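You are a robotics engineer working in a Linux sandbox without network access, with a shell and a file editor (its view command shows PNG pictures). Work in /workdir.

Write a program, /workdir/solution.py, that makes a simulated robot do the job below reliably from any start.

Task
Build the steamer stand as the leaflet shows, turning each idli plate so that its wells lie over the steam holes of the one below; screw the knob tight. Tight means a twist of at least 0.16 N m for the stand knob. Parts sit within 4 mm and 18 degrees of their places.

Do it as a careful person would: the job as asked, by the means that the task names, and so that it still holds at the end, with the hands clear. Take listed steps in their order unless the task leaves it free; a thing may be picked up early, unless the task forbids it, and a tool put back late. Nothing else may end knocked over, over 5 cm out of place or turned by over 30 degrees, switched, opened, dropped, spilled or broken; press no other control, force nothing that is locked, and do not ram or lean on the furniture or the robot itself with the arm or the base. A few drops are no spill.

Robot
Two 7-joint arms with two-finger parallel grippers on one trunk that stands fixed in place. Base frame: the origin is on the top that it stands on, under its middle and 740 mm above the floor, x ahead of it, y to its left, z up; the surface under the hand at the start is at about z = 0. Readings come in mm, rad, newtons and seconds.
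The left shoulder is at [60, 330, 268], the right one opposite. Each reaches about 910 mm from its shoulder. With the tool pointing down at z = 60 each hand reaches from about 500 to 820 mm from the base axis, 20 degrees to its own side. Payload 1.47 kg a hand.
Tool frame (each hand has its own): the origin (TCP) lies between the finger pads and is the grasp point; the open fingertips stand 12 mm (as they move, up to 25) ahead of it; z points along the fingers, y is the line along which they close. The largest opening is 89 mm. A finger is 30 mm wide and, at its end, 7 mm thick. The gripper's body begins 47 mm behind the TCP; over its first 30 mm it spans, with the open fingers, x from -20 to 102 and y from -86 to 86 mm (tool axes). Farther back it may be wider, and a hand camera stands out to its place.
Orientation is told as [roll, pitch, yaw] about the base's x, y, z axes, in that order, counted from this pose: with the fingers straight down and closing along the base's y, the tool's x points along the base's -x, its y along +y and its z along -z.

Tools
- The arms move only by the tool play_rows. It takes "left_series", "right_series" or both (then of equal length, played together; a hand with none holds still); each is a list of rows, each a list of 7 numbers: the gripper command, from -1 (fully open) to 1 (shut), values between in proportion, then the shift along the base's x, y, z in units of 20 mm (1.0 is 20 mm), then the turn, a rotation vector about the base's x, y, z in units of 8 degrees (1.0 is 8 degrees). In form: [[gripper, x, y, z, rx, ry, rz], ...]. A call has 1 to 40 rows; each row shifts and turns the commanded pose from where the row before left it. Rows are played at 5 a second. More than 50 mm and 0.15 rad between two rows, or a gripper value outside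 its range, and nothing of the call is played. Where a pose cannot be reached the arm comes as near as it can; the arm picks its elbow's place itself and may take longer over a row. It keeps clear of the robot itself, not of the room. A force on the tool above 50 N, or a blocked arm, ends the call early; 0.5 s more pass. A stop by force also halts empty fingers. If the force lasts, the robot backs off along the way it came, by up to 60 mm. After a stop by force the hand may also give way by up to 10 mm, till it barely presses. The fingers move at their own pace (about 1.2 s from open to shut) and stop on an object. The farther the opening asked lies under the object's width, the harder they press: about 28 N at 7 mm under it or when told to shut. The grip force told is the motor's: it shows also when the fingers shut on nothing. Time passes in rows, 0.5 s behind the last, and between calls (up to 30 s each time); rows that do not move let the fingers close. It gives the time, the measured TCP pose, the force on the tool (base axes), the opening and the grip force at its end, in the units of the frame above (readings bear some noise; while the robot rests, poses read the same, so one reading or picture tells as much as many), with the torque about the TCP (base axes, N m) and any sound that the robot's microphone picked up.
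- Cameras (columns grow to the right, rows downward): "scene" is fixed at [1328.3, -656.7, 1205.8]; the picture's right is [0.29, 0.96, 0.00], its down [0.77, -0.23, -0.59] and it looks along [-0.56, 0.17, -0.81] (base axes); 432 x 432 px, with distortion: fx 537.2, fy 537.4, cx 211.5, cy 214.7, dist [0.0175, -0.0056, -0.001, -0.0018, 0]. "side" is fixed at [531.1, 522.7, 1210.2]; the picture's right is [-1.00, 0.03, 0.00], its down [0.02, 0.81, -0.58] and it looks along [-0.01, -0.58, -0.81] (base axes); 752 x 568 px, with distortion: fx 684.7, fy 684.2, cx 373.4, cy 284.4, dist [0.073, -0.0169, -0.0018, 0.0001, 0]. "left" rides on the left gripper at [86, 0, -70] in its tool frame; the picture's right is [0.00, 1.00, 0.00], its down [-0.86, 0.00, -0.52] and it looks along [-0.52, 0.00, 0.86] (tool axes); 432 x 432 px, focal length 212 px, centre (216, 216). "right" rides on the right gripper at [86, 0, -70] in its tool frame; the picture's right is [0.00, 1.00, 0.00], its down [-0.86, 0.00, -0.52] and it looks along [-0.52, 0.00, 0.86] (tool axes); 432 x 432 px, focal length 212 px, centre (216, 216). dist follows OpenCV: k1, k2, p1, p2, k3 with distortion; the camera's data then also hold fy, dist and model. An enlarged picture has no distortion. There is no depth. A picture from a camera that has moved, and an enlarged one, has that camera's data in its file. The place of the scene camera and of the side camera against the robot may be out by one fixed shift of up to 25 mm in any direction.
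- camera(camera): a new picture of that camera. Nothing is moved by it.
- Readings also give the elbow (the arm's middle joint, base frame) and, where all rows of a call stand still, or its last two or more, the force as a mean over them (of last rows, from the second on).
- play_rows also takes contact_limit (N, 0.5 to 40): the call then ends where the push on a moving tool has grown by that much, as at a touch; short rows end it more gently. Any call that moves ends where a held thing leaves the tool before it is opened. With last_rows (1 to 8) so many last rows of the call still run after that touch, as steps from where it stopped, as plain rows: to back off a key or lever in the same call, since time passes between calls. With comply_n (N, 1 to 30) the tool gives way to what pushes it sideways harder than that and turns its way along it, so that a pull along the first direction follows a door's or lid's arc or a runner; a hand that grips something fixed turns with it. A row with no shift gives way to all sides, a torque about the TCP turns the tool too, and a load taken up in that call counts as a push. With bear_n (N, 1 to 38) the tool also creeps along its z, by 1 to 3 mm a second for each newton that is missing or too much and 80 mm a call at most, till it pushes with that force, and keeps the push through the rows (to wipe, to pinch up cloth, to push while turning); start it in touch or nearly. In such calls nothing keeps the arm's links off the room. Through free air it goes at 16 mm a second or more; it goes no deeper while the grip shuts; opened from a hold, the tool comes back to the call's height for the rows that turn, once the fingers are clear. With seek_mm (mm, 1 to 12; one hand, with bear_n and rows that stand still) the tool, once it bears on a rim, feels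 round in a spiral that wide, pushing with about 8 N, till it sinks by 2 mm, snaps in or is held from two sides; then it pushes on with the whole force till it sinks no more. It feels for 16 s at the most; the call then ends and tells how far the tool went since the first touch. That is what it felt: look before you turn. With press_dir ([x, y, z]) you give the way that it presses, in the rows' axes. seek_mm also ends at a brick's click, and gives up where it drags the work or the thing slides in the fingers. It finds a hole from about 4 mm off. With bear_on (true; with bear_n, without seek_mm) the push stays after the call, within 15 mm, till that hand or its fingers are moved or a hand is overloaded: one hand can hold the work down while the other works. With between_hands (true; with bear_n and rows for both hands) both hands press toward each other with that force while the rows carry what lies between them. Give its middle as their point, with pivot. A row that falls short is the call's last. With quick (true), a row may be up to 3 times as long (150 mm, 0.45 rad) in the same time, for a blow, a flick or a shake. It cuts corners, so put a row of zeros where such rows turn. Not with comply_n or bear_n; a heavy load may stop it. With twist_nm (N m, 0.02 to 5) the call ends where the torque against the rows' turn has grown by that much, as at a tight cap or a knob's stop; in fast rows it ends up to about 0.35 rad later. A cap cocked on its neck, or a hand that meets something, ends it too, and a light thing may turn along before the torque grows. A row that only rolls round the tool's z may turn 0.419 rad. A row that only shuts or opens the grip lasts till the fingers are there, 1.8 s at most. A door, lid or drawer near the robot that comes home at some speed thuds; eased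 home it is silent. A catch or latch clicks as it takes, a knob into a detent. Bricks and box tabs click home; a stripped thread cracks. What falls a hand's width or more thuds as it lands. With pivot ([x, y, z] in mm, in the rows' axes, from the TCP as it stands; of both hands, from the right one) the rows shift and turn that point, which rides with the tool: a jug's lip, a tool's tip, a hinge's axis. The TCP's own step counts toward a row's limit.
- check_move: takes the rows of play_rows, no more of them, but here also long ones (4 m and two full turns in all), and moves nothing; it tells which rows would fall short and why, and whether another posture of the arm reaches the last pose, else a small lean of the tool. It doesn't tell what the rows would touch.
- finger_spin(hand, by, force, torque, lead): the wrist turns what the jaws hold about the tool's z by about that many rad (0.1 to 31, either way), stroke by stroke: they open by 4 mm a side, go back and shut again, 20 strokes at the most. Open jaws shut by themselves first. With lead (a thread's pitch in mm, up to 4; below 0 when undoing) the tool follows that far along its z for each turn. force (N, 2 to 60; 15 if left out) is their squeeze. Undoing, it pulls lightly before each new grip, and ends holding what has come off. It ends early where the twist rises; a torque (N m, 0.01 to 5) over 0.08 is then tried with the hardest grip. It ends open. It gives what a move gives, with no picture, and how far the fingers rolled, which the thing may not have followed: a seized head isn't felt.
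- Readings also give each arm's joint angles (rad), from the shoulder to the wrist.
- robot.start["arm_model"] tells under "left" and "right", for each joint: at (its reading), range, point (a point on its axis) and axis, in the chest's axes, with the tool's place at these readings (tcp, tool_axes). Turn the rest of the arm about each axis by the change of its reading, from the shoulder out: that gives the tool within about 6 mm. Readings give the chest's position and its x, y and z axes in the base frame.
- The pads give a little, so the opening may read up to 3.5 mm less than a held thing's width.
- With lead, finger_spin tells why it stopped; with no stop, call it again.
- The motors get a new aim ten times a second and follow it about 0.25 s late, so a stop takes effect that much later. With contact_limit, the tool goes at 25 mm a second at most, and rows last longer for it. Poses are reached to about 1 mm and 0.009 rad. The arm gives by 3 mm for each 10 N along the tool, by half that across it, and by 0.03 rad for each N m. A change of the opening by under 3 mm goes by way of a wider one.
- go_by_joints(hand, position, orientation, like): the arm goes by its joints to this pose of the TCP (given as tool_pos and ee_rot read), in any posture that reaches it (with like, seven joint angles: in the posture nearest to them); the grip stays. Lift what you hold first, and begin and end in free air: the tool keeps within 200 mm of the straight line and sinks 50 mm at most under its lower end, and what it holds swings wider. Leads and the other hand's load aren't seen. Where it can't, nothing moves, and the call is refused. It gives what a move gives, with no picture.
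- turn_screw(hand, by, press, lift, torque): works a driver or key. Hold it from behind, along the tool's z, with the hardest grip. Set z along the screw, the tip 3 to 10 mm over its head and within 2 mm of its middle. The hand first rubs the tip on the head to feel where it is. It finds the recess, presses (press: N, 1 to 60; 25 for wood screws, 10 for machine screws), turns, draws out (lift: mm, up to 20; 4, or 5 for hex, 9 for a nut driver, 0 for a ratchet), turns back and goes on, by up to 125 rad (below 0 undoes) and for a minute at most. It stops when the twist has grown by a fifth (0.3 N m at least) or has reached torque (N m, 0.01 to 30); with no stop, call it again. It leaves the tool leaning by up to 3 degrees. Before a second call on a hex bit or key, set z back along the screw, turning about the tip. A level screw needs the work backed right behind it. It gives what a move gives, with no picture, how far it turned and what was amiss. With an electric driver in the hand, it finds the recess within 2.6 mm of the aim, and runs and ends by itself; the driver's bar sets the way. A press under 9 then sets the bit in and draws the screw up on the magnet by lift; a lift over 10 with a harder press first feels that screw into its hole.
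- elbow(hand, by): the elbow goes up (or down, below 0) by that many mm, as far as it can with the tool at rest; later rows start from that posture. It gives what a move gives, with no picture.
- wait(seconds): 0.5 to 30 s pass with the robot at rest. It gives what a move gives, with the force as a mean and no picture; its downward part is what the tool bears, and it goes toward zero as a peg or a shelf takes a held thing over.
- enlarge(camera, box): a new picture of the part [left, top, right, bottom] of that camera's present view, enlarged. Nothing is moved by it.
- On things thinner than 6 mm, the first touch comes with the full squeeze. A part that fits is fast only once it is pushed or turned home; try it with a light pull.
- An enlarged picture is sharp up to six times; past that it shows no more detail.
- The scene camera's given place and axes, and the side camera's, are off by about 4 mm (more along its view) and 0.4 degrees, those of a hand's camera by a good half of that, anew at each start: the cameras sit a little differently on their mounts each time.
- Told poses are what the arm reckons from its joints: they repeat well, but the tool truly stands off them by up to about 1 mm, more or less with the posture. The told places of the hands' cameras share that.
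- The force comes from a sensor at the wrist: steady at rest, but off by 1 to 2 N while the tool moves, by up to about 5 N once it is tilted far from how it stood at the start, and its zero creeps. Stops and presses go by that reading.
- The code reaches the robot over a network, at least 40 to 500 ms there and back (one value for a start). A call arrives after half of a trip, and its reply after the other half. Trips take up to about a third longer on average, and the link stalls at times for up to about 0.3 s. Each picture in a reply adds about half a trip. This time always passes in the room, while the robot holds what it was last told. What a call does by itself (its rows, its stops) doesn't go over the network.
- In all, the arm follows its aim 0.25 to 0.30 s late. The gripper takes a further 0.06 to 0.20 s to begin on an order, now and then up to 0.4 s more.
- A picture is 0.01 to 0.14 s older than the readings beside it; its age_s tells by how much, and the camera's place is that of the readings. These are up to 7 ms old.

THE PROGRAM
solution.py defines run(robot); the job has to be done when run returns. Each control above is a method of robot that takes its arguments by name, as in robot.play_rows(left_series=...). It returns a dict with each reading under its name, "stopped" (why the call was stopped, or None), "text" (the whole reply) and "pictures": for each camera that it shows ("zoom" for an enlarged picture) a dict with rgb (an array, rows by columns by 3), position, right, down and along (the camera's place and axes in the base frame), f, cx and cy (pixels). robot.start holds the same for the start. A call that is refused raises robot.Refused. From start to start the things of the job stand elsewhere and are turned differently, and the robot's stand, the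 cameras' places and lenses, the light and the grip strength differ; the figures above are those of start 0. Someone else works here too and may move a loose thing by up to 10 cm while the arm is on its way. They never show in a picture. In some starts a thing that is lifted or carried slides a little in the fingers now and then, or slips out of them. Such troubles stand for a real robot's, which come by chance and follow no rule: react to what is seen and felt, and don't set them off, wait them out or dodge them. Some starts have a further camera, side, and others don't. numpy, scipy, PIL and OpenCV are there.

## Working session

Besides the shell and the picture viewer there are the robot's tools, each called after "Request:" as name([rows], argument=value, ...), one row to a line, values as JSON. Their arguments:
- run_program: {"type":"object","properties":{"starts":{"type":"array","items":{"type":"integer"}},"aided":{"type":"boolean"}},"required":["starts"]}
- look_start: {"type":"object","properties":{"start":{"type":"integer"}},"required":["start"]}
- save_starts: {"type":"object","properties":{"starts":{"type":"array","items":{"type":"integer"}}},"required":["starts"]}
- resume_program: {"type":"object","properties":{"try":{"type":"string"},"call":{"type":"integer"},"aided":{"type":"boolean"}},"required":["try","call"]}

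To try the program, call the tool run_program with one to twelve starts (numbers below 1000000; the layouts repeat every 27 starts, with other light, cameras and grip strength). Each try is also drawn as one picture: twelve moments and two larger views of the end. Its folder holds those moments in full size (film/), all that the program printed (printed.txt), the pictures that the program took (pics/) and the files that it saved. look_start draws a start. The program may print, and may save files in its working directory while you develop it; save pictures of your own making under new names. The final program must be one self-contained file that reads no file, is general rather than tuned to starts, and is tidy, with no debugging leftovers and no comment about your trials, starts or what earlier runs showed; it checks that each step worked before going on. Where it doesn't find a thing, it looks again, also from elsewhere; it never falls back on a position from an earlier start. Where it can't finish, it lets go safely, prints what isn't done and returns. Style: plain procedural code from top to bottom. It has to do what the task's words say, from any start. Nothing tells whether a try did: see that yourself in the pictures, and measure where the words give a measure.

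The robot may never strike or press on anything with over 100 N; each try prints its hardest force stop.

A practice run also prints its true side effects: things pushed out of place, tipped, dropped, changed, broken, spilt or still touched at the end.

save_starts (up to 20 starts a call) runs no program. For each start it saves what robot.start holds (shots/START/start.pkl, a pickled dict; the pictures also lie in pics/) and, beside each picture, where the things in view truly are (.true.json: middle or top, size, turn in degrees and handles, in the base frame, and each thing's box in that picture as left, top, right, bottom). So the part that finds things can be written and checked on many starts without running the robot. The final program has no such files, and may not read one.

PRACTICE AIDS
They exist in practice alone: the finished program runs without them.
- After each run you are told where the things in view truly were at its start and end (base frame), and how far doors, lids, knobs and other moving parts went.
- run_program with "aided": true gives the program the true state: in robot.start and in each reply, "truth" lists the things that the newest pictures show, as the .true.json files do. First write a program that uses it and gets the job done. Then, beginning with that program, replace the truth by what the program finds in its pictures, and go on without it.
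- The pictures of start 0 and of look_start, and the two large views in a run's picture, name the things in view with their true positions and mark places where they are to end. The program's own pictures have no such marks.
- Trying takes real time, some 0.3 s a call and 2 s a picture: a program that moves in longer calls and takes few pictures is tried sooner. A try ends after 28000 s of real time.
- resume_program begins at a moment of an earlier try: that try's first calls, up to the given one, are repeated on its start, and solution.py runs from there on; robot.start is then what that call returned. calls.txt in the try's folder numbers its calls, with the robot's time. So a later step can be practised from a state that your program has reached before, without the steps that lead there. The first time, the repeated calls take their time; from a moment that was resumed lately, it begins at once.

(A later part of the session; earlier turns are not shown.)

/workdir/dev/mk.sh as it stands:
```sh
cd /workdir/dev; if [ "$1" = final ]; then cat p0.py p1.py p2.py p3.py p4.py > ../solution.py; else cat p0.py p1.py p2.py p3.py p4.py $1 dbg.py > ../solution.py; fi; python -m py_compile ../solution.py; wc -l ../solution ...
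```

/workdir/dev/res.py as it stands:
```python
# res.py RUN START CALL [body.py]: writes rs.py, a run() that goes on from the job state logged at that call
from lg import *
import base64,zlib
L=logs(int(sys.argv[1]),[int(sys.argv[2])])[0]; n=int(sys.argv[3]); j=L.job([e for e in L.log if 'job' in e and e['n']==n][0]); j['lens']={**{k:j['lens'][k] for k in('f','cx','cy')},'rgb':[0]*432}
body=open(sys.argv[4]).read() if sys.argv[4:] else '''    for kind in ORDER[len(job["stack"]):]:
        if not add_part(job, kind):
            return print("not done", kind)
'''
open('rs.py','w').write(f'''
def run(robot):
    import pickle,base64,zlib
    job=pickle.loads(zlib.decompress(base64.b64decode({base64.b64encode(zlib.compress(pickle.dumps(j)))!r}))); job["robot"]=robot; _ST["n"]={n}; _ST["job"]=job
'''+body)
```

```bash
cd /workdir/dev && cat p0.py p2.py
```

```text
"""Builds the steamer stand with the right arm, guided by its hand camera.

Lengths are in mm. A pose is a pair of a position and a rotation matrix in the base frame.
A thing is a dict with its kind and its pose ("pos", "rot"). The origin of a part is the lower
mouth of its hole, and its z runs up along that hole.
"""
from functools import lru_cache

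import cv2
import numpy as np
from scipy.ndimage import map_coordinates, maximum_filter
from scipy.optimize import least_squares
from scipy.spatial.transform import Rotation

X, Y, Z = np.eye(3)


# ---------------------------------------------------------------- geometry

def unit(vectors):
    return vectors / np.maximum(np.linalg.norm(vectors, axis=-1, keepdims=True), 1e-9)


def turned(rotvec):
    return Rotation.from_rotvec(rotvec).as_matrix()


def about(axis, degrees):
    return turned(axis * np.radians(degrees))


def rotvec_of(rot):
    return Rotation.from_matrix(rot).as_rotvec()


def swing(source, target):
    """The shortest turn from one direction to another, as a rotation vector."""
    normal = np.cross(source, target)
    return unit(normal) * np.arctan2(np.linalg.norm(normal), source @ target)


def heading(vector):
    return np.degrees(np.arctan2(vector[1], vector[0]))


def wrapped(degrees, period=360):
    return (degrees + period / 2) % period - period / 2


def apart(a, b):
    """The distance between two points, seen from above."""
    return np.linalg.norm((a - b)[..., :2], axis=-1)


def circle(radius, z, count, x=0.0, y=0.0, lobes=0.0):
    angles = np.arange(count) * 2 * np.pi / count
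    radii = radius + lobes * np.cos(8 * angles)
    return np.column_stack([x + radii * np.cos(angles), y + radii * np.sin(angles), np.full(count, float(z))])


def polyline(corners, step):
    corners = np.array(corners, float)
    return np.vstack([np.linspace(a, b, int(np.linalg.norm(b - a) / step), endpoint=False)
                      for a, b in zip(corners, corners[1:])])


def thing_at(kind, pos, rot=np.eye(3)):
    return {"kind": kind, "pos": np.array(pos, float), "rot": rot}


def to_tool(pose, thing):
    return {**thing, "pos": (thing["pos"] - pose[0]) @ pose[1], "rot": pose[1].T @ thing["rot"]}


def from_tool(pose, thing):
    return {**thing, "pos": pose[1] @ thing["pos"] + pose[0], "rot": pose[1] @ thing["rot"]}


def pose_that_puts(held, pos, rot):
    """The pose of the tool at which a thing, given in the tool's frame, stands so."""
    tool = rot @ held["rot"].T
    return pos - tool @ held["pos"], tool


# ---------------------------------------------------------------- the arm and the room it needs

DOWN = np.diag([-1.0, 1.0, -1.0])
CAMERA_POS = np.array([85.7, 0.0, -69.9])
CAMERA_AXES = about(Y, -31.15) @ about(Z, 90)
ALONG, OUTWARD = unit(X - Y), unit(X + Y)  # along the table, and away from the wall behind it
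ELBOW_ROOM = 140  # how far the elbow may go from the shoulder toward that wall
CRUISE = 320  # a height of the tool that clears everything on the table


def hand_rot(yaw, lean=0.0):
    """The tool pointing down; a lean above 0 raises the camera's side."""
    return about(Z, yaw) @ DOWN @ about(Y, lean)


def arm_of(start):
    model, chest, axes = start["arm_model"]["right"], start["chest position"], np.array(start["chest axes"])
    arm = {"at": np.array(model["at"]), "limits": np.array(model["range"]) + [0.1, -0.1],
           "points": model["point"] @ axes + chest, "axes": unit(model["axis"] @ axes),
           "tcp": model["tcp"] @ axes + chest, "tool": (model["tool_axes"] @ axes).T,
           "twists": np.zeros((7, 4, 4))}
    arm["limits"][3, 0] = 0.75  # short of a straight elbow
    for twist, point, axis in zip(arm["twists"], arm["points"], arm["axes"]):
        twist[:3] = np.column_stack([np.cross(np.eye(3), axis), np.cross(point, axis)])
    return arm


def arm_at(arm, joints):
    """The tool's pose and the joints' points and axes at these joint angles."""
    angles = (joints - arm["at"])[:, None, None]
    frames = np.eye(4) + np.sin(angles) * arm["twists"] + (1 - np.cos(angles)) * arm["twists"] @ arm["twists"]
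    for i in range(1, 7):
        frames[i] = frames[i - 1] @ frames[i]
    rots, shifts = frames[:, :3, :3], frames[:, :3, 3]
    return (rots[6] @ arm["tcp"] + shifts[6], rots[6] @ arm["tool"],
            np.einsum("nij,nj->ni", rots, arm["points"]) + shifts, np.einsum("nij,nj->ni", rots, arm["axes"]))


def joints_for(arm, joints, pose, moving=np.ones(7)):
    """The joint angles near these that give the pose by the moving joints, or None."""
    for _ in range(20):
        pos, rot, points, axes = arm_at(arm, joints)
        error = np.concatenate([(pose[0] - pos) / 1000, 0.3 * rotvec_of(pose[1] @ rot.T)])
        if error @ error < 1e-7:
            return joints
        jacobian = np.vstack([np.cross(axes, pos - points).T / 1000, 0.3 * axes.T]) * moving
        step = jacobian.T @ np.linalg.solve(jacobian @ jacobian.T + 1e-5 * np.eye(6), error)
        joints = joints + step * min(1, 0.5 / abs(step).max())
    return None


def in_range(arm, joints):
    return joints is not None and np.all((arm["limits"][:, 0] < joints) & (joints < arm["limits"][:, 1]))


def posture(job, pose, swivel=0.0):
    """The joint angles for a pose with the elbow up and the upper arm turned by swivel, or None."""
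    bearing = heading(pose[0] - 247 * pose[1][:, 2] - job["shoulder"])
    roll = np.radians(wrapped(bearing - heading(turned(swing(pose[1][:, 2], -Z)) @ pose[1][:, 0])))
    joints = joints_for(job["arm"], np.array([np.radians(bearing) - swivel, 0.2, swivel, 1.7, 0, 1.24, roll]),
                        pose, np.arange(7) != 2)
    if joints is not None:
        joints[6] = wrapped(joints[6], 2 * np.pi)
    return joints if in_range(job["arm"], joints) else None


def fingertips(opening):
    """How far the fingertips stand ahead of the TCP."""
    return np.sqrt(55 ** 2 - (opening / 2 - 9) ** 2) - 30


def gripper_boxes(opening):
    """The hand as boxes in the tool frame, each a lower and an upper corner; the four pad boxes come first."""
    tip, gap = fingertips(opening), opening / 2
    boxes = []
    for half, thick, back, front in ((15.5, 8, tip - 15, tip), (15.5, 13, tip - 37, tip - 15), (18, 42, -100, tip - 37)):
        boxes += [[(-half, gap, back), (half, gap + thick, front)], [(-half, -gap - thick, back), (half, -gap, front)]]
    return np.array(boxes + [[(-20, -55, -77), (37, 55, -44)], [(-38, -58, -150), (38, 58, -77)],
                             [(-58, -30, -120), (-34, 30, -80)], [(37, -20, -77), (102, 20, -62)],
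                             [(37, -20, -140), (111, 20, -77)], [(-46, -80, -295), (46, 46, -150)]])


def box_corners(boxes):
    return np.stack([boxes[:, list(pick), [0, 1, 2]] for pick in np.ndindex(2, 2, 2)], 1)


def box_distance(boxes, points):
    if not len(points):
        return np.inf
    outside = np.maximum(np.maximum(boxes[:, :1] - points, points - boxes[:, 1:]), 0)
    return np.sqrt(np.einsum("bpi,bpi->bp", outside, outside).min())


def post(radius, low, high, count, step):
    return np.vstack([circle(radius, z, count) for z in np.linspace(low, high, int((high - low) / step) + 2)])


def dished(points):
    """Points of a plate's deck, sunk where its wells are."""
    off_centre = np.min([apart(points, well) for well in WELLS], 0) / WELL_RADIUS
    return points - np.outer(13.3 * np.clip(1 - off_centre ** 2, 0, 1), Z)


DECK = np.vstack([circle(radius, 0, count) for radius, count in ((61, 36), (50, 30), (38.5, 24), (26, 15), (14, 9))])
# Points on the skin of each kind of thing.
SKINS = {
    "board": BOARD_RIM,
    "leaflet": np.array([(3 - 138 * up - back * 60 * (1 - up), y, 267 * up)
                         for up in np.linspace(0, 1, 18) for y in np.linspace(-215, 215, 24)
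                         for back in ((0, 1) if abs(y) > 210 else (0,))]),
    "stand": np.vstack([circle(62, 5, 48), circle(40, 9, 16), circle(15, 15, 8), post(4, 15, ROD_TOP, 4, 8)]),
    "pan": np.vstack([circle(70, 22, 72), circle(66, 0, 48), DECK + 3 * Z, post(9, 10, 22, 8, 20)]),
    "idli": np.vstack([circle(71, 11, 72), circle(69, 0, 48), dished(DECK + 1.3 * Z)]),
    "long": post(9, 0, 26, 12, 20),
    "short": post(9, 0, 14, 12, 20),
    "knob": np.vstack([post(17, 11, 26, 20, 20), circle(9, 0, 12)]),
}


def skin(thing):
    return SKINS[thing["kind"]] @ thing["rot"].T + thing["pos"]


def floor_height(boards, points, margin=0.0):
    """The height of what lies under the points: a board or the table."""
    heights = np.zeros(np.shape(points)[:-1])
    for board in boards:
        local = (points - board["pos"]) @ board["rot"]
        heights = np.where(abs(local[..., :2]).max(-1) < BOARD_HALF + margin, BOARD_TOP, heights)
    return heights


def obstacles(job, but=None):
    """Points on everything that the arm has to keep clear of."""
    foot = job["shoulder"] * [1, 1, 0]
    things = job["boards"] + job["leaflets"] + job["stack"] + [t for t in job["loose"] if t is not but]
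    return np.vstack([post(50, 0, 600, 16, 30), post(50, 15, 170, 16, 25) + foot, circle(66, 15, 32) + foot,
                      *map(skin, things)])


def hand_clearance(job, points, pose, boxes):
    """How far the hand is from the points; below 0 if it reaches into the table or a board."""
    corners = box_corners(boxes).reshape(-1, 3) @ pose[1].T + pose[0]
    if np.any(corners[:, 2] < floor_height(job["boards"], corners) + 1):
        return -1.0
    local = (points - pose[0]) @ pose[1]
    return box_distance(boxes, local[np.all((local > boxes.min((0, 1)) - 40) & (local < boxes.max((0, 1)) + 40), 1)])


def arm_clearance(job, points, joints, boxes):
    """How far the arm is from the points and the wall, and the hand from the shoulder."""
    pos, rot, at, axes = arm_at(job["arm"], joints)
    if (at[0] - at[3]) @ OUTWARD > ELBOW_ROOM:
        return -1.0
    kink = at[4] - 342 * axes[4]
    bulges = at[0] + 70 * axes[1], kink - 65 * axes[3], at[4] - 62 * axes[5]
    links = [(at[0], at[2], 55), (bulges[0], bulges[0] + 130 * axes[2], 55), (at[3] - 65 * axes[3], at[3], 55),
             (kink, at[4], 46), (bulges[1], bulges[1] + 130 * axes[4], 48),
             (bulges[2], bulges[2] - 130 * axes[4], 45), (at[4], pos - 247 * rot[:, 2], 46)]
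    tall = points[(points[:, 2] > 60) & (apart(points, at[0]) > 70)]
    gaps = [box_distance(boxes, (at[0] + np.outer([-60, 0], Z) - pos) @ rot) - 65,
            box_distance(boxes, (bulges[0] - pos)[None] @ rot) - 55]
    for a, b, radius in links:
        share = np.clip((tall - a) @ (b - a) / ((b - a) @ (b - a)), 0, 1)
        gaps += [np.linalg.norm(tall - a - np.outer(share, b - a), axis=1).min() - radius, min(a[2], b[2]) - radius - 45]
    return min(gaps)


def straight(start, goal, step=25.0):
    """The poses along a straight way, one for each row."""
    shift, turn = goal[0] - start[0], rotvec_of(goal[1] @ start[1].T)
    count = int(max(np.linalg.norm(shift) / step, np.linalg.norm(turn) / 0.12)) + 1
    return [(start[0] + shift * k / count, turned(turn * k / count) @ start[1]) for k in range(1, count + 1)]


def is_clear(job, joints, pose, points, boxes, margin):
    return hand_clearance(job, points, pose, boxes) >= margin and arm_clearance(job, points, joints, boxes) >= 10


def can_follow(job, joints, poses, points, boxes, margin):
    """Whether rows through these poses are within reach and clear of the points."""
    for pose in poses:
        before, joints = joints, joints_for(job["arm"], joints, pose)
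        if not (in_range(job["arm"], joints) and abs(joints - before).max() < 0.5 and
                is_clear(job, joints, pose, points, boxes, margin)):
            return False
    return True


def hand_boxes(job):
    """The boxes of the hand as it is now, with some round what it holds."""
    boxes = gripper_boxes(job["opening"])
    if job["held"] is None:
        return boxes
    points = skin(job["held"])
    slices = np.array_split(points[np.argsort(points[:, 1])], len(points) // 30 + 1)
    return np.vstack([boxes, [[part.min(0), part.max(0)] for part in slices]])


def within_ring(job, pos, inner, outer):
    """The nearest place whose distance from the shoulder, seen from above, lies between the two."""
    distance = apart(pos, job["shoulder"])
    return pos + unit((pos - job["shoulder"]) * [1, 1, 0]) * (np.clip(distance, inner, outer) - distance)


def way_to(job, goal, joints):
    """The stops (a pose and its joint angles) of a free way to the goal, straight in the joints, or None."""
    points, boxes = obstacles(job), hand_boxes(job)
    if not is_clear(job, joints, goal, points, boxes, 6):
        return None
    margin = np.clip(min(hand_clearance(job, points, pose, boxes) for pose in (job["pose"], goal)) * 0.6, 2, 25)

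    def above(pose, height, inner=380):
        pose = within_ring(job, np.append(pose[0][:2], max(pose[0][2], height)), inner, 570), pose[1]
        if posture(job, pose) is None:
            pose = pose[0], turned(swing(pose[1][:, 2], -Z)) @ pose[1]
        return pose, posture(job, pose)

    def is_free(a, b):
        count = int((abs(b - a) / [0.05, 0.05, 0.05, 0.06, 0.1, 0.1, 0.2]).max()) + 2
        return all(is_clear(job, angles, arm_at(job["arm"], angles)[:2], points, boxes, margin)
                   for angles in np.linspace(a, b, count + 1)[1:-1])

    up, over, high_up, high_over = (above(pose, z) for z in (CRUISE, CRUISE + 80) for pose in (job["pose"], goal))
    sheer = above(job["pose"], CRUISE, 260)
    for stops in ([], [up], [over], [up, over], [high_up], [high_over], [high_up, high_over], [sheer], [sheer, high_over]):
        track = [job["joints"], *(stop[1] for stop in stops), joints]
        if all(angles is not None for angles in track) and all(map(is_free, track, track[1:])):
            return [*stops, (goal, joints)]
    return None


def way_down(job, hover, poses, points, boxes, margin):
    """A way to the hovering pose, in a posture from which rows can go on through the poses, or None."""
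    for swivel in (0.0, 0.7, -0.7):
        joints = posture(job, hover, swivel)
        if joints is not None and can_follow(job, joints, poses, points, boxes, margin):
            way = way_to(job, hover, joints)
            if way:
                return way
    return None


# ---------------------------------------------------------------- moving and looking

def note(job, reply):
    """Keeps the readings of a reply."""
    job["pose"] = (np.array(reply["right_tool_pos"], float),
                   Rotation.from_euler("xyz", reply["right_ee_rot"]).as_matrix() @ DOWN)
    job["joints"] = np.array(reply["right_joint angles"], float)
    job["opening"] = float(reply["right_opening"])
    return reply


def row(grip, shift=(0, 0, 0), turn=(0, 0, 0)):
    return [float(value) for value in (grip, *np.divide(shift, 20), *np.degrees(turn) / 8)]


def play(job, poses, **options):
    """Moves the hand through the poses, lets it settle and tells whether it got to the last."""
    poses = poses + poses[-1:]
    for first in range(0, len(poses), 40):
        part = [job["pose"], *poses[first:first + 40]]
        rows = [row(job["grip"], b[0] - a[0], rotvec_of(b[1] @ a[1].T)) for a, b in zip(part, part[1:])]
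        reply = note(job, job["robot"].play_rows(right_series=rows, **options))
        pos, rot = job["pose"]
        if reply["stopped"] or np.linalg.norm(pos - part[-1][0]) > 6 or np.linalg.norm(rot - part[-1][1]) > 0.05:
            return False
    return True


def shift_by(job, shift, step=25.0, **options):
    return play(job, straight(job["pose"], (job["pose"][0] + shift, job["pose"][1]), step), **options)


def lower_to(job, pose, step, limit):
    """Goes gently to a pose and tells how far above it the hand ended."""
    play(job, straight(job["pose"], pose, step), contact_limit=limit)
    return job["pose"][0][2] - pose[0][2]


def rise(job, lift=0):
    """Takes the hand straight up by so much, and further till it is clear of everything."""
    points, boxes, (pos, rot) = obstacles(job), hand_boxes(job), job["pose"]
    while lift < 250 and hand_clearance(job, points, (pos + lift * Z, rot), boxes) < 20:
        lift += 10
    return lift == 0 or shift_by(job, lift * Z, 15)


def go(job, way):
    """Moves the arm along a way and tells whether it got to its end."""
    for (pos, rot), joints in way:
        try:
            reply = job["robot"].go_by_joints(hand="right", position=pos.tolist(), like=joints.tolist(),
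                                              orientation=Rotation.from_matrix(rot @ DOWN).as_euler("xyz").tolist())
        except job["robot"].Refused:
            return False
        if note(job, reply)["stopped"] or np.linalg.norm(job["pose"][0] - pos) > 6:
            return False
    return True


def travel(job, goal):
    way = way_down(job, goal, [], None, None, 0)
    return way is not None and go(job, way)


def set_opening(job, width):
    job["grip"] = float(np.clip(1 - width / 44.5, -1, 1))
    note(job, job["robot"].play_rows(right_series=[row(job["grip"])]))


def camera_at(job, pose):
    """Where the hand's camera is and looks at this pose, with what is known of its mounting error."""
    axes = pose[1] @ CAMERA_AXES
    return {"eye": pose[0] + pose[1] @ CAMERA_POS + axes @ job["mount"][:3], "axes": axes @ turned(job["mount"][3:]),
            "f": job["lens"]["f"], "centre": np.array([job["lens"]["cx"], job["lens"]["cy"]]) - 0.5, "pose": pose}


def covered(view, things, margin):
    """A mask of where these things lie in a view."""
    mask = np.zeros_like(view["clear"])
    for thing in things:
        points = skin(thing)
        for part in (points[:72], points[72:]) if thing["kind"] == "stand" else (points,):
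            cv2.fillConvexPoly(mask, cv2.convexHull(np.int32(project(view, part))), 1)
    return maximum_filter(mask, 2 * margin + 1) > 0


def view_of(job, picture):
    """A picture of the hand's camera, with its true place and a mask of what the hand does not hide."""
    rot = Rotation.from_matrix(np.column_stack([picture["right"], picture["down"], picture["along"]])
                               @ CAMERA_AXES.T).as_matrix()
    pos = picture["position"] - rot @ CAMERA_POS
    view = {**camera_at(job, (pos, rot)), "f": picture["f"], "centre": np.array([picture["cx"], picture["cy"]]) - 0.5,
            "rgb": np.float32(picture["rgb"]), "clear": np.zeros(picture["rgb"].shape[:2], np.uint8)}
    view["clear"][3:-3, 3:-3] = 1
    for corners in box_corners(gripper_boxes(job["opening"])[:7]):
        corners[:, 2] = np.maximum(corners[:, 2], -75)
        cv2.fillConvexPoly(view["clear"], cv2.convexHull(np.int32(project(view, corners @ rot.T + pos))), 0)
    if job["held"] is not None:
        view["clear"][covered(view, [from_tool(view["pose"], job["held"])], 4)] = 0
    return view


def look(job, point=None, radius=None):
    """A new view: the whole picture, or enlarged to so many mm round a point."""
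    if point is None:
        picture = job["robot"].camera(camera="right")["pictures"]["right"]
    else:
        camera, size = camera_at(job, job["pose"]), len(job["lens"]["rgb"])
        depth = max((point - camera["eye"]) @ camera["axes"][:, 2], 30)
        side = int(np.clip(2 * radius * camera["f"] * np.linalg.norm(point - camera["eye"]) / depth ** 2, size / 6, size))
        left, top = (int(value) for value in np.clip(project(camera, point) - side / 2, 0, size - side))
        picture = job["robot"].enlarge(camera="right", box=[left, top, left + side, top + side])["pictures"]["zoom"]
    view = view_of(job, picture)
    job["pose"] = view["pose"]  # the picture tells the pose more finely than the readings do
    return view


def pose_for_eye(eye, rot):
    return eye - rot @ CAMERA_POS, rot
```

```bash
cd /workdir/dev && cat p1.py p3.py dbg.py lg.py tr.py
```

```text
# ---------------------------------------------------------------- what the things look like

def edge(points, face=1, wall=None, bead=0.0):
    """Rows of point, tangent, wall normal, face side and bead radius for a closed edge.

    The edge shows where its face (1 up, -1 down) or its wall faces the camera. wall is the rise
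    of that wall's normal in degrees, 0 being outward. A bead's outline lies beside its middle line.
    """
    tangents = unit(np.roll(points, -1, 0) - np.roll(points, 1, 0))
    normals = np.zeros_like(points)
    if wall is not None:
        normals = np.cross(tangents, Z) * np.cos(np.radians(wall)) + Z * np.sin(np.radians(wall))
    return np.column_stack([points, tangents, normals, np.tile([face, bead], (len(points), 1))])


def rim_edges(radius, z, count):
    return [edge(circle(radius, z, count), bead=side) for side in (0.7, -0.7)]


def spacer_edges(length):
    return [edge(circle(8.8, length, 32), 1, 0), edge(circle(5.35, length, 24), 1),
            edge(circle(8.8, 0, 32), -1, 0), edge(circle(5.35, 0, 24), -1)]


def idli_edges():
    steam_holes = [hole for angle in (60, 180, 300)
                   for hole in np.vstack([49 * X, circle(8.6, 0, 6, x=49)]) @ about(Z, angle).T]
    return [edge(circle(4.5, 1.3, 24)), *rim_edges(70.2, 9.5, 30),
            *(edge(circle(WELL_RADIUS, 1.3, 30, x, y)) for x, y, _ in WELLS),
            *(edge(circle(2.35, 1.3, 5, x, y)) for x, y, _ in steam_holes)]


WELLS, WELL_RADIUS = circle(38.55, 0, 3), 25.8
BOARD_HALF, BOARD_TOP = 162.5, 12.0
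BOARD_RIM = polyline([(x * BOARD_HALF, y * BOARD_HALF, BOARD_TOP)
                      for x, y in ((1, 1), (-1, 1), (-1, -1), (1, -1), (1, 1))], 5)
ROD_TOP = 214.0
EDGES = {kind: np.vstack(edges) for kind, edges in {
    "board": [edge(BOARD_RIM[::2], 0, 168), edge(BOARD_RIM[::2] * [1, 1, 0], 0, 0)],
    "leaflet": [edge(polyline([(-30, -210, 60), (0, -210, 2), (0, 210, 2), (-30, 210, 60)], 6))[1:-1]],
    "rim": [edge(circle(69.1, 0, 60))],
    "foot": [edge(circle(60.8, 3.5, 60))],
    "stand": [edge(circle(60.8, 3.5, 60)), edge(circle(13.1, 13, 16))],
    "tip": [edge(circle(3, ROD_TOP, 32), 1, 0), edge(circle(3.9, ROD_TOP - 1.6, 16), 0, 60)],
    "pan": [*rim_edges(69, 21.2, 60), edge(circle(64.5, 3.1, 60), 0, 165), edge(circle(12.3, 3.1, 20), 0, 12),
            edge(circle(8.4, 22, 24)), edge(circle(4.5, 22, 24))],
    "idli": idli_edges(),
    "long": spacer_edges(26),
    "short": spacer_edges(14),
    "knob": [edge(circle(15.6, 25.5, 48, lobes=0.65), 1, 0), edge(circle(16.6, 11.5, 48, lobes=0.85), -1, -30),
             edge(circle(9.4, 0, 32), -1, -40)],
}.items()}
# Round walls, whose outline depends on the viewpoint: radius, lower end, upper end, points a side.
WALLS = {"stand": [(4, 25, 205, 20)], "tip": [(4, 180, 194, 6), (3.95, 197, 211, 8)], "long": [(9, 2, 24, 12)],
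         "short": [(9, 2, 12, 8)], "knob": [(16, 12, 23, 10), (9.5, 1, 7, 6)]}


def outline(thing, eye):
    """The points and tangents of the edges of a thing that show from the eye."""
    eye = (eye - thing["pos"]) @ thing["rot"]
    rows = EDGES[thing["kind"]]
    sight = unit(eye - rows[:, :3])
    facing = (sight[:, 2] * rows[:, 9] > 0.1) | (np.sum(sight * rows[:, 6:9], 1) > 0.1)
    points = [(rows[:, :3] + unit(np.cross(rows[:, 3:6], sight)) * rows[:, 10:])[facing]]
    tangents = [rows[facing, 3:6]]
    for radius, low, high, count in WALLS.get(thing["kind"], []):
        if (high - low) * np.hypot(*unit(eye)[:2]) > 0.55 * radius:
            for side in (radius, -radius):
                points.append(unit(np.cross(Z, eye)) * side + np.outer(np.linspace(low, high, count), Z))
                tangents.append(np.tile(Z, (count, 1)))
    return np.vstack(points) @ thing["rot"].T + thing["pos"], np.vstack(tangents) @ thing["rot"].T


# ---------------------------------------------------------------- finding things in pictures

def project(view, points):
    local = (points - view["eye"]) @ view["axes"]
    return view["f"] * local[..., :2] / np.maximum(local[..., 2:], 1.0) + view["centre"]


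def sight_line(view, pixel):
    return unit(view["axes"] @ np.append((pixel - view["centre"]) / view["f"], 1))


def point_at_height(view, pixel, z):
    ray = sight_line(view, pixel)
    return view["eye"] + ray * (z - view["eye"][2]) / ray[2]


def is_shown(view, pixels):
    return map_coordinates(view["clear"], np.atleast_2d(pixels).T[::-1], order=0) > 0


def drawn_outline(view, thing):
    """The outline's points that the view shows, with their pixels and the edge normals there."""
    points, tangents = outline(thing, view["eye"])
    pixels = project(view, points)
    along = unit(project(view, points + 0.1 * tangents) - pixels)
    shown = is_shown(view, pixels)
    return points[shown], pixels[shown], (along[:, ::-1] * [1, -1])[shown], len(points)


def from_above(view, half=420, scale=1.5):
    """The same view as a camera at that place would see it looking straight down."""
    size = int(2 * half / scale)
    level = {"eye": view["eye"], "axes": np.diag([1.0, -1.0, -1.0]), "f": view["eye"][2] / scale,
             "centre": np.full(2, size / 2)}
    lens = [np.array([[v["f"], 0, v["centre"][0]], [0, v["f"], v["centre"][1]], [0, 0, 1]]) @ v["axes"].T
            for v in (level, view)]
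    warp = lens[0] @ np.linalg.inv(lens[1])
    level["rgb"] = cv2.warpPerspective(view["rgb"], warp, (size, size), borderMode=cv2.BORDER_REPLICATE)
    level["clear"] = cv2.warpPerspective(view["clear"], warp, (size, size), flags=cv2.INTER_NEAREST)
    return level


def edge_field(view, tint=None):
    """Edge directions as complex numbers, near 1 in size on a clear edge.

    With a tint, they point to where that mix of colours grows. Without, their angle is doubled,
    so that it does not matter which side of an edge is the brighter.
    """
    smooth = cv2.GaussianBlur(view["rgb"], (0, 0), 1.5)
    slope = (cv2.Sobel(smooth, -1, 1, 0) + 1j * cv2.Sobel(smooth, -1, 0, 1)) / 8
    field, faint = (np.mean(slope ** 2, 2), 3.0) if tint is None else (slope @ np.float32(tint), 2.0)
    return field / (np.abs(field) + faint) * view["clear"]


def match_map(view, field, thing, reach, power=2):
    """How well the thing's outline lies on edges, for each shift of up to reach pixels."""
    points, tangents = outline(thing, view["eye"])
    pixels = project(view, points)
    along = unit(project(view, points + 0.1 * tangents) - pixels)
    weights = ((along[:, 1] + 1j * along[:, 0]) ** power).astype(np.complex64)
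    size = 2 * reach + 1
    total = np.zeros((size, size), np.float32)
    for (u, v), weight in zip(np.rint(pixels).astype(int) - reach, weights):
        patch = field[max(v, 0):max(v + size, 0), max(u, 0):max(u + size, 0)]
        top, left = max(-v, 0), max(-u, 0)
        total[top:top + patch.shape[0], left:left + patch.shape[1]] += (patch * weight).real
    return total / len(points)


def shifted(view, thing, shift):
    """The thing moved so that it shifts by so many pixels in the view: level, unless seen from the side."""
    sight = outline(thing, view["eye"])[0].mean(0) - view["eye"]
    ray = sight_line(view, project(view, view["eye"] + sight) + shift)
    normal = Z if abs(unit(sight)[2]) > 0.45 else sight
    return {**thing, "pos": thing["pos"] + ray * (sight @ normal) / (ray @ normal) - sight}


def peaks(scores, least, spacing):
    """The pixels of the local maxima of a map, best first."""
    rows, columns = np.nonzero((scores == maximum_filter(scores, spacing)) & (scores > least))
    return np.column_stack([columns, rows])[np.argsort(-scores[rows, columns])]


def matches(view, field, guesses, reach, power=2):
    """The guesses, each shifted by up to reach mm to where it matches best, the best of them first."""
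    found = []
    for guess in guesses:
        depth = (outline(guess, view["eye"])[0].mean(0) - view["eye"]) @ view["axes"][:, 2]
        pixels = int(reach * view["f"] / max(depth, 60))
        _, score, _, at = cv2.minMaxLoc(match_map(view, field, guess, pixels, power))
        found.append({**shifted(view, guess, np.array(at) - pixels), "score": score})
    return sorted(found, key=lambda thing: -thing["score"])


def best(things):
    return max(things, key=lambda thing: thing["score"])


def edge_offsets(view, pixels, normals, reach):
    """How far along each normal the nearest clear edge lies, and how clear it is (0 to 1)."""
    steps = np.arange(-reach - 1, reach + 1.1, 0.5)
    at = (pixels[:, None] + normals[:, None] * steps[:, None]).astype(np.float32)
    aside = (normals[:, None, ::-1] * [1, -1]).astype(np.float32)
    smooth = cv2.GaussianBlur(view["rgb"], (0, 0), 0.8)
    profile = np.mean([cv2.remap(smooth, at + aside * k, None, cv2.INTER_LINEAR, borderMode=cv2.BORDER_REPLICATE)
                       for k in (-1, 0, 1)], 0)
    slope = np.sqrt(np.mean((profile[:, 2:] - profile[:, :-2]) ** 2, 2))
    before, here, after, steps = slope[:, :-2], slope[:, 1:-1], slope[:, 2:], steps[2:-2]
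    merit = np.sqrt(here) * ((here >= before) & (here > after)) * np.exp(-(steps / reach) ** 2)
    peak = np.arange(len(pixels)), merit.argmax(1)
    bend = np.minimum(before[peak] - 2 * here[peak] + after[peak], -1e-6)
    offsets = steps[peak[1]] + np.clip(0.25 * (before[peak] - after[peak]) / bend, -0.25, 0.25)
    return offsets, (merit[peak] > 0) * here[peak] ** 2 / (here[peak] ** 2 + 6)


def fitted(views, guess, slack, axes=np.eye(3)):
    """The pose near the guess at which the thing's outline lies on the edges in all the views.

    slack tells how far off the guess may be along (mm) and about (degrees) the given axes.
    The result's score is the share of the outline that was found.
    """
    thing = dict(guess)
    slack = np.concatenate([slack[:3], np.radians(slack[3:])]) + 1e-6
    change = np.zeros(6)
    for reach in (8, 6, 4, 3, 2, 2):
        slopes, offsets, clarity, expected = [], [], [], 0
        for view in views:
            points, pixels, normals, count = drawn_outline(view, thing)
            expected += count
            if len(points):
                motions = [*axes.T, *(np.cross(axis, points - thing["pos"]) for axis in axes.T)]
                slopes.append(np.column_stack([np.sum((project(view, points + 1e-3 * motion) - pixels) * normals, 1)
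                                               for motion in motions]) * 1e3)
                found = edge_offsets(view, pixels, normals, reach)
                offsets.append(found[0])
                clarity.append(found[1])
        if not slopes:
            return {**guess, "score": 0.0}
        slopes, offsets, clarity = np.vstack(slopes), np.concatenate(offsets), np.concatenate(clarity)
        step = np.zeros(6)
        for _ in range(5):
            weights = 0.2 * clarity / (1 + ((offsets - slopes @ step) / (0.3 * reach)) ** 2) ** 2
            step = np.linalg.solve((slopes.T * weights) @ slopes + np.diag(slack ** -2),
                                   (slopes.T * weights) @ offsets - change / slack ** 2)
        change += step
        thing["pos"] = thing["pos"] + axes @ step[:3]
        thing["rot"] = turned(axes @ step[3:]) @ thing["rot"]
    on_edge = clarity * np.exp(-((offsets - slopes @ step) / 1.2) ** 2)
    thing["score"] = on_edge.sum() / max(len(on_edge), 0.4 * expected)
    return thing


# ---------------------------------------------------------------- finding the things on the table

ORDER = ["stand", "pan", "short", "pan"] + ["long", "idli"] * 4 + ["short", "knob"]  # as on the leaflet
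DISCS, SPACERS = ("pan", "idli"), ("long", "short")
LENGTH = {"stand": 14.0, "pan": 22.0, "idli": 2.35, "long": 26.0, "short": 14.0, "knob": 26.0}  # from seat to seat
RADIUS = {"stand": 62.0, "pan": 70.0, "idli": 71.0, "long": 8.6, "short": 8.6, "knob": 16.3}
RIM_HEIGHT = {"pan": 21.2, "idli": 9.5}
# The ways in which a small part can rest: the tilt of its hole, and the turns in which it then looks different.
RESTING = {"long": [(0, [0]), (90, range(0, 180, 12))], "short": [(0, [0]), (90, range(0, 180, 12))],
           "knob": [(0, range(0, 45, 9)), (90, range(0, 360, 12)), (180, range(0, 45, 9))]}
TILTS = [np.eye(3)] + [about(about(Z, angle) @ X, 10) for angle in range(0, 360, 30)]
# Places of the camera that together show the table: along it, outward and the tool's lean.
VIEWPOINTS = [(610, 170, 14), (340, 170, 12), (880, 170, 24)]
OTHER_VIEWPOINTS = [(940, 60, 28), (750, 290, 20), (720, 20, 14), (470, 40, 14), (480, 290, 14), (230, 300, 12)]


def middle(thing):
    return thing["pos"] + thing["rot"][:, 2] * LENGTH[thing["kind"]] / 2


def is_lying(thing):
    return abs(thing["rot"][2, 2]) < 0.6


def visit(job, viewpoint):
    along, outward, lean = viewpoint
    return travel(job, pose_for_eye(along * ALONG + outward * OUTWARD + 440 * Z, hand_rot(135, lean)))


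def ring_places(view, kind, z):
    """The places where a wide view shows a ring of this kind at this height, clearest first."""
    level = from_above(view)
    ring, reach = thing_at(kind, [*view["eye"][:2], z]), len(level["rgb"]) // 2
    scores = match_map(level, edge_field(level), ring, reach)
    return [shifted(level, ring, pixel - reach)["pos"] for pixel in peaks(scores, 0.33, 41)]


def spot_places(job, view):
    """The places where a wide view shows something small on the table that is not yet known."""
    level = from_above(view)
    shade = np.log(cv2.GaussianBlur(level["rgb"], (0, 0), 1) + 15)
    contrast = np.min([np.linalg.norm(shade - np.roll(shade, (round(u), round(v)), (0, 1)), axis=2)
                       for u, v, _ in circle(16, 0, 16)], 0)
    unknown = ~covered(level, job["leaflets"] + job["stack"] + job["loose"], 2) & (level["clear"] > 0)
    contrast = cv2.GaussianBlur(contrast * unknown, (0, 0), 2.5)
    ground = cv2.medianBlur(np.uint8(level["rgb"]), 41)
    table = maximum_filter(ground[..., 1:].mean(2) > ground[..., 0], 25) | covered(level, job["boards"], 8)
    return [point_at_height(level, pixel, 22) for pixel in peaks(contrast, 0.09, 13) if table[pixel[1], pixel[0]]]


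def disc_in(view, near, reach, kinds=DISCS):
    """The pan or plate that best explains the view, with the middle of its rim near a place."""
    field, found = edge_field(view), []
    for kind in kinds:
        yaws, turns = (range(0, 120, 5), (-4, 0, 4)) if kind == "idli" else ([0], [0])
        level = matches(view, field, [thing_at(kind, near - RIM_HEIGHT[kind] * Z, about(Z, yaw)) for yaw in yaws], reach)[0]
        guesses = [thing_at(kind, level["pos"] - drop * Z, tilt @ level["rot"] @ about(Z, turn))
                   for tilt in TILTS for drop in (0, 7) for turn in turns]
        found += [fitted([view], guess, [8, 8, 6, 10, 10, 10 * (kind == "idli")])
                  for guess in matches(view, field, guesses, 12)[:4]]
    return best(found)


def is_brass(view, thing):
    colours = view["rgb"][covered(view, [thing], 0) & (view["clear"] > 0)]
    yellow = (colours[:, :2].mean(1) - colours[:, 2]) / (colours.max(1) + 40)
    return np.sum(yellow > 0.23) > 0.15 * len(colours)


def small_part_in(view, near, reach, floor, kinds=(*SPACERS, "knob")):
    """The spacer or knob, standing or lying, that best explains the view near a place."""
    field, found = edge_field(view), []
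    for kind in kinds:
        for tilt, yaws in RESTING[kind]:
            rots = [about(Z, yaw) @ about(Y, tilt) @ about(Z, 22.5) for yaw in yaws]
            centre = np.append(near[:2], floor + (RADIUS[kind] if tilt == 90 else LENGTH[kind] / 2))
            guesses = [thing_at(kind, centre - rot[:, 2] * LENGTH[kind] / 2, rot) for rot in rots]
            for guess in matches(view, field, guesses, reach)[:2]:
                thing = fitted([view], guess, [3, 3, 4, 0, 0, 8 * (len(guesses) > 1)])
                found.append({**thing, "score": thing["score"] * (is_brass(view, thing) == (kind == "short"))})
    return best(found)


def settled(job, view, thing):
    """A small part, put at the height at which it rests on the table or on a board."""
    level = middle(thing)[2] - (RADIUS[thing["kind"]] if is_lying(thing) else LENGTH[thing["kind"]] / 2)
    sight = middle(thing) - view["eye"]
    floor = floor_height(job["boards"], middle(thing) + sight * (BOARD_TOP / 2 - level) / sight[2], 4)
    guess = {**thing, "pos": thing["pos"] + sight * (floor - level) / sight[2], "floor": float(floor)}
    return fitted([view], guess, [3, 3, 0.3, 0, 0, 5 * (is_lying(thing) or thing["kind"] == "knob")])


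def find_fixtures(job):
    """Finds the boards, which are darker than the table, and the leaflet, which is warmer."""
    levels = [from_above(look(job), 560, 4) for viewpoint in VIEWPOINTS[::-1] if visit(job, viewpoint)]
    boards = [matches(level, edge_field(level, [-0.15] * 3),
                      [thing_at("board", level["eye"] * [1, 1, 0], about(Z, yaw)) for yaw in range(0, 90, 2)], 240, 1)[0]
              for level in levels]
    for board in sorted(boards, key=lambda thing: -thing["score"]):
        if board["score"] > 0.28 and all(apart(board["pos"], other["pos"]) > 2 * BOARD_HALF for other in job["boards"]):
            job["boards"].append(board)
    for level in levels:
        behind = level["eye"] * [1, 1, 0] - OUTWARD * ((level["eye"] - job["shoulder"]) @ OUTWARD - 150)
        leaflet = matches(level, edge_field(level, [0.8, 0, -0.5]) * ~covered(level, job["boards"], 3),
                          [thing_at("leaflet", behind, about(Z, yaw)) for yaw in range(15, 76, 2)], 220, 1)[0]
        if leaflet["score"] > 0.35:
            job["leaflets"] = [best(job["leaflets"] + [leaflet])]


def missing_kinds(job):
    """The kinds of which fewer have been found than are still needed."""
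    found = [thing["kind"] for thing in job["stack"] + job["loose"]]
    return {kind for kind in ORDER if found.count(kind) < ORDER.count(kind)}


def find_parts(job, view, extent):
    """Adds the parts that a wide view shows, each checked in an enlarged view."""
    def is_new(place, kind):
        return (abs((place - view["eye"]) @ ALONG) < extent and is_shown(open_view, project(view, place))[0] and
                110 < apart(place, job["shoulder"]) < 990 and (place - job["shoulder"]) @ OUTWARD > -60 and
                all(apart(place, middle(t)) > 0.75 * (RADIUS[t["kind"]] + RADIUS[kind]) for t in job["stack"] + job["loose"]))

    open_view = {"clear": view["clear"] * ~covered(view, job["leaflets"], 0)}
    for place in ring_places(view, "rim", 30):
        if missing_kinds(job) & set(DISCS) and is_new(place, "pan"):
            disc = disc_in(look(job, place, 85), [*place[:2], 33], 14)
            if disc["score"] > 0.48:
                job["loose"].append(disc)
    for place in [place for place in spot_places(job, view) if is_new(place, "long")][:16]:
        if missing_kinds(job) - set(DISCS) and is_new(place, "long"):
            close = look(job, place, 40)
            part = small_part_in(close, place, 14, BOARD_TOP / 2)
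            if part["score"] > 0.5 and is_new(middle(part), part["kind"]):
                job["loose"].append(settled(job, close, part))


def survey(job):
    """Finds the loose parts anew, from further viewpoints too if some are missing."""
    job["loose"], views = [], []
    for viewpoint in VIEWPOINTS + OTHER_VIEWPOINTS:
        if (viewpoint in VIEWPOINTS or missing_kinds(job)) and visit(job, viewpoint):
            views.append(look(job))
            for name in ("boards", "leaflets"):
                job[name] = [fitted(views, thing, [8, 8, 0, 0, 0, 3]) for thing in job[name]]
            find_parts(job, views[-1], 180 if viewpoint == VIEWPOINTS[0] else 280)


def rod_in(view, pos, reach):
    guess = matches(view, edge_field(view), [thing_at("tip", pos)], reach)[0]
    return fitted([view], guess, [5, 5, 1, 0, 0, 0])


def put_stack(job, pos):
    shift = pos - job["stack"][0]["pos"]
    for thing in job["stack"]:
        thing["pos"] = thing["pos"] + shift


def find_stand(job):
    """Looks for the stand by its widest ring and its rod, and tells whether it was found."""
    rims = [t["pos"][2] + RIM_HEIGHT[t["kind"]] for t in job["stack"] if t["kind"] in DISCS]
    for viewpoint in VIEWPOINTS[:1] + OTHER_VIEWPOINTS[1:] + VIEWPOINTS[1:]:
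        if not visit(job, viewpoint):
            continue
        view = look(job)
        for place in (ring_places(view, "rim", rims[-1]) if rims else ring_places(view, "foot", 0))[:6]:
            place = place * [1, 1, 0]
            if is_shown(view, project(view, place + ROD_TOP * Z))[0]:
                rod = rod_in(look(job, place + ROD_TOP * Z, 30), place, 14)
                if rod["score"] > 0.55:
                    job["stack"] = job["stack"] or [thing_at("stand", rod["pos"])]
                    put_stack(job, rod["pos"])
                    return True
    return False


def calibrate(job):
    """Works out how the hand's camera sits on its mount, from views of the rod's tip from all round."""
    stand, sightings = job["stack"][0]["pos"], []
    bearing = heading(stand - job["shoulder"])
    for yaw, lean, distance, aside in ((130, 5, 150, 0), (85, -8, 150, 30), (180, 30, 230, -60),
                                       (285, 0, 145, -20), (240, -8, 220, 70), (170, -6, 150, 0)):
        rot = hand_rot(bearing + yaw, lean)
        if travel(job, pose_for_eye(stand + ROD_TOP * Z + rot @ (aside * Y - distance * CAMERA_AXES[:, 2]), rot)):
            view = look(job, stand + ROD_TOP * Z, 28)
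            rod = rod_in(view, stand, 18)
            if rod["score"] > 0.45:
                sightings.append((view, project(view, rod["pos"] + ROD_TOP * Z)))

    def misses(unknown):
        tip, gaps = stand * [1, 1, 0] + (floor_height(job["boards"], stand) + ROD_TOP) * Z + unknown[6:], []
        for view, pixel in sightings:
            camera = {**camera_at({**job, "mount": unknown[:6]}, view["pose"]), "f": view["f"], "centre": view["centre"]}
            gaps += list((project(camera, tip) - pixel) * np.linalg.norm(tip - camera["eye"]) / view["f"])
        return np.concatenate([gaps, 0.4 * unknown / [3, 3, 3, 0.004, 0.004, 0.004, 50, 50, 0.5]])

    if len(sightings) < 4:
        return False
    result = least_squares(misses, np.zeros(9))
    if abs(result.fun[:-9]).max() > 1.2:
        return False
    job["mount"] = result.x[:6]
    put_stack(job, stand * [1, 1, 0] + floor_height(job["boards"], stand) * Z + result.x[6:])
    return True


# ======== development wrapper (not part of the final program)
import pickle as _pk, time as _tm, traceback as _tb
_LOG=[]; _ST={'clock':0,'truth':None,'n':0,'pic':0}
def _slim(x,d=0):
    if isinstance(x,dict):
        if 'robot' in x: return 'job'
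        return {k:_slim(v,d+1) for k,v in x.items() if k not in('rgb','clear','pictures','arm_model')}
    if isinstance(x,(list,tuple)): return [_slim(v,d+1) for v in x]
    return x
def _state(job): return _slim({k:v for k,v in job.items() if k not in('robot','arm','lens')})
class _Robot:
    def __init__(s,r): s.r=r; s.start=r.start; s.Refused=r.Refused
    def __getattr__(s,name):
        def call(**kw):
            _ST['n']+=1
            try: o=getattr(s.r,name)(**kw)
            except s.Refused as x: print(_ST['n'],'refused',name,str(x)[:150]); _LOG.append(dict(t='call',n=_ST['n'],clock=_ST['clock'],name=name,kw=kw,out={})); raise
            if 'clock' in o: _ST['clock']=o['clock']
            e=dict(t='call',n=_ST['n'],clock=_ST['clock'],name=name,kw=kw,out=_slim(o))
            for p in o.get('pictures',{}).values():
                p['id']=_ST['n']; e['pic']={**_slim(p),'png':cv2.imencode('.png',p['rgb'],[cv2.IMWRITE_PNG_COMPRESSION,1])[1]}
            _LOG.append(e); return o
        return call
def _wrap(name):
    f=globals()[name]
    def g(*a,**k):
        t=_tm.process_time(); e=dict(t='fn',name=name,n=_ST['n'],clock=_ST['clock'],args=_slim(a),kw=_slim(k))
        if a and isinstance(a[0],dict) and 'robot' in a[0]: e['job']=_state(a[0]); _ST['job']=a[0]
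        _LOG.append(e); o=f(*a,**k); e.update(out=_slim(o),cpu=_tm.process_time()-t,end=_ST['n']); return o
    globals()[name]=g
_vo=view_of
def view_of(job,p): return {**_vo(job,p),'id':p.get('id'),'opening':job['opening']}
for _n in 'disc_in small_part_in rod_in fitted travel find_stand calibrate survey find_parts find_fixtures fetch plan_grasp look_again take measure_held thread slide_down place plan_threading sight_rod set_down screw_knob inspect part_on_seat add_part make_room rise let_go find_strays tighten'.split():
    if _n in globals(): _wrap(_n)
_run=run
def run(robot):
    try: _run(_Robot(robot))
    except BaseException: print(_tb.format_exc()[-900:])
    print(' '.join(f"{e['n']}{e['name'][:6]}" for e in _LOG if e['t']=='fn' and (e['name'] in('survey','set_down') or e.get('out') is False)))
    print('clock',_ST['clock'],'calls',_ST['n'],'cpu',round(_tm.process_time()))
    _pk.dump(dict(log=_LOG,start=robot.start,job=_state(_ST['job'])),open('log.pkl','wb'))
from tv import *
import glob,os
exec(open('p2.py').read()+open('p3.py').read()+(open('p4.py').read() if os.path.exists('p4.py') else ''))
class Log:
    def __init__(s,d):
        s.dir=d; s.name=d.split('start')[-1]; o=pickle.load(open(d+'/log.pkl','rb')); s.log,s.start,s.end=o['log'],o['start'],o['job']
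        s.calls={e['n']:e for e in s.log if e['t']=='call'}
    def fns(s,*names): return [e for e in s.log if e['t']=='fn' and e['name'] in names]
    def job(s,e):
        j=pickle.loads(pickle.dumps(e['job'] if 'job' in e else e)); j.update(arm=arm_of(s.start),lens=s.start['pictures']['right']); return j
    def state(s,n): return s.job([e for e in s.log if 'job' in e and e['n']<=n][-1])
    def pic(s,n):
        p=dict(s.calls[n]['pic']); p['rgb']=cv2.imdecode(p['png'],1); return p
    def view(s,v):
        n=v if isinstance(v,int) else v['id']; j=s.state(n)
        j['opening']=[e['out']['right_opening'] for k,e in s.calls.items() if k<=n and 'right_opening' in e['out']][-1]
        w=view_of(j,s.pic(n)); w['id']=n
        return w if isinstance(v,int) else {**w,**v}
    def truth(s,n=None):
        T={}
        for k,e in s.calls.items():
            if n is None or k==n:
                for t in e['out'].get('truth') or []: T[(t['name'],tuple(np.round(np.array(t['centre'])/8)))]=t
        return [dict(t,kind=KN[t['name']],c=np.array(t['centre'],float)) for t in T.values() if t['name'] in KN]
def logs(run,only=None): return [Log(d) for d in sorted(glob.glob(f'../runs/{run:03d}_start*'),key=lambda d:int(d.split('start')[-1])) if os.path.exists(d+'/log.pkl') and (not only or int(d.split('start')[-1]) in only)]
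def label(im,t): cv2.putText(im,t,(2,11),0,.38,(255,255,0)); return im
def tilt_of(t): return float(np.degrees(np.arccos(np.clip(t['rot'][2,2],-1,1))))
from lg import *
# tr.py run start from to : trace of calls
L=logs(int(sys.argv[1]),[int(sys.argv[2])])[0]; a,b=int(sys.argv[3]),int(sys.argv[4]); calls=len(sys.argv)<6
f1=lambda v:'('+','.join(f'{x:.1f}' for x in v)+')'
for e in L.log:
    if not a<=e['n']<=b: continue
    if e['t']=='fn':
        if e['name'] in('fitted','travel','find_parts') or (e['name'] in('disc_in','small_part_in') and not calls): continue
        o=e.get('out')
        if isinstance(o,dict) and 'score' in o: o=f"{o['kind']} {f1(o['pos'])} tilt {tilt_of(o):.0f} s{o['score']:.2f}"
        elif isinstance(o,dict) and 'cost' in o: o=f"{o['thing']['kind']} {f1(o['thing']['pos'])} cost {o['cost']:.0f} open {o['opening']:.0f} lean {np.degrees(np.arccos(min(1,-o['pose'][1][2,2]))):.0f}"
        elif isinstance(o,tuple): o=str(o[0])[:40]
        print(' ',e['n'],e['name'],str(o)[:100],f"cpu{e.get('cpu',0):.0f}" if e.get('cpu',0)>2 else '')
    elif calls:
        o=e['out']
        if 'right_tool_pos' not in o: print(e['n'],e['name']); continue
        kw={k:v for k,v in e['kw'].items() if k not in('right_series','left_series','position','like','orientation','hand')}
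        h=[l for l in o['text'].split('\n') if 'heard' in l]
        print(e['n'],f"{e['clock']:.0f}s",e['name'][:4],len(e['kw'].get('right_series',[])) or '',*[f'{k[:7]}={v}' for k,v in kw.items()],f1(o['right_tool_pos']),'F'+f1(o['right_force']),'o',o['right_opening'],str(o['stopped'] or '')[:60],*h)
```

```bash
cd /workdir/dev && python res.py 12 81 396 && sh mk.sh rs.py; ls ../runs
```

```text
1394 ../solution.py
003_start1
004_start1
005_start1
006_start12
006_start4
006_start7
007_start1
007_start12
007_start3
007_start4
008_start12
008_start13
008_start19
008_start21
008_start27
008_start29
008_start30
008_start33
008_start34
008_start35
009_start56
009_start58
009_start59
009_start60
009_start61
009_start62
009_start64
009_start66
009_start68
009_start73
009_start75
009_start78
010_start61
011_start81
011_start84
011_start92
012_start81
012_start84
012_start85
012_start88
012_start92
012_start93
```

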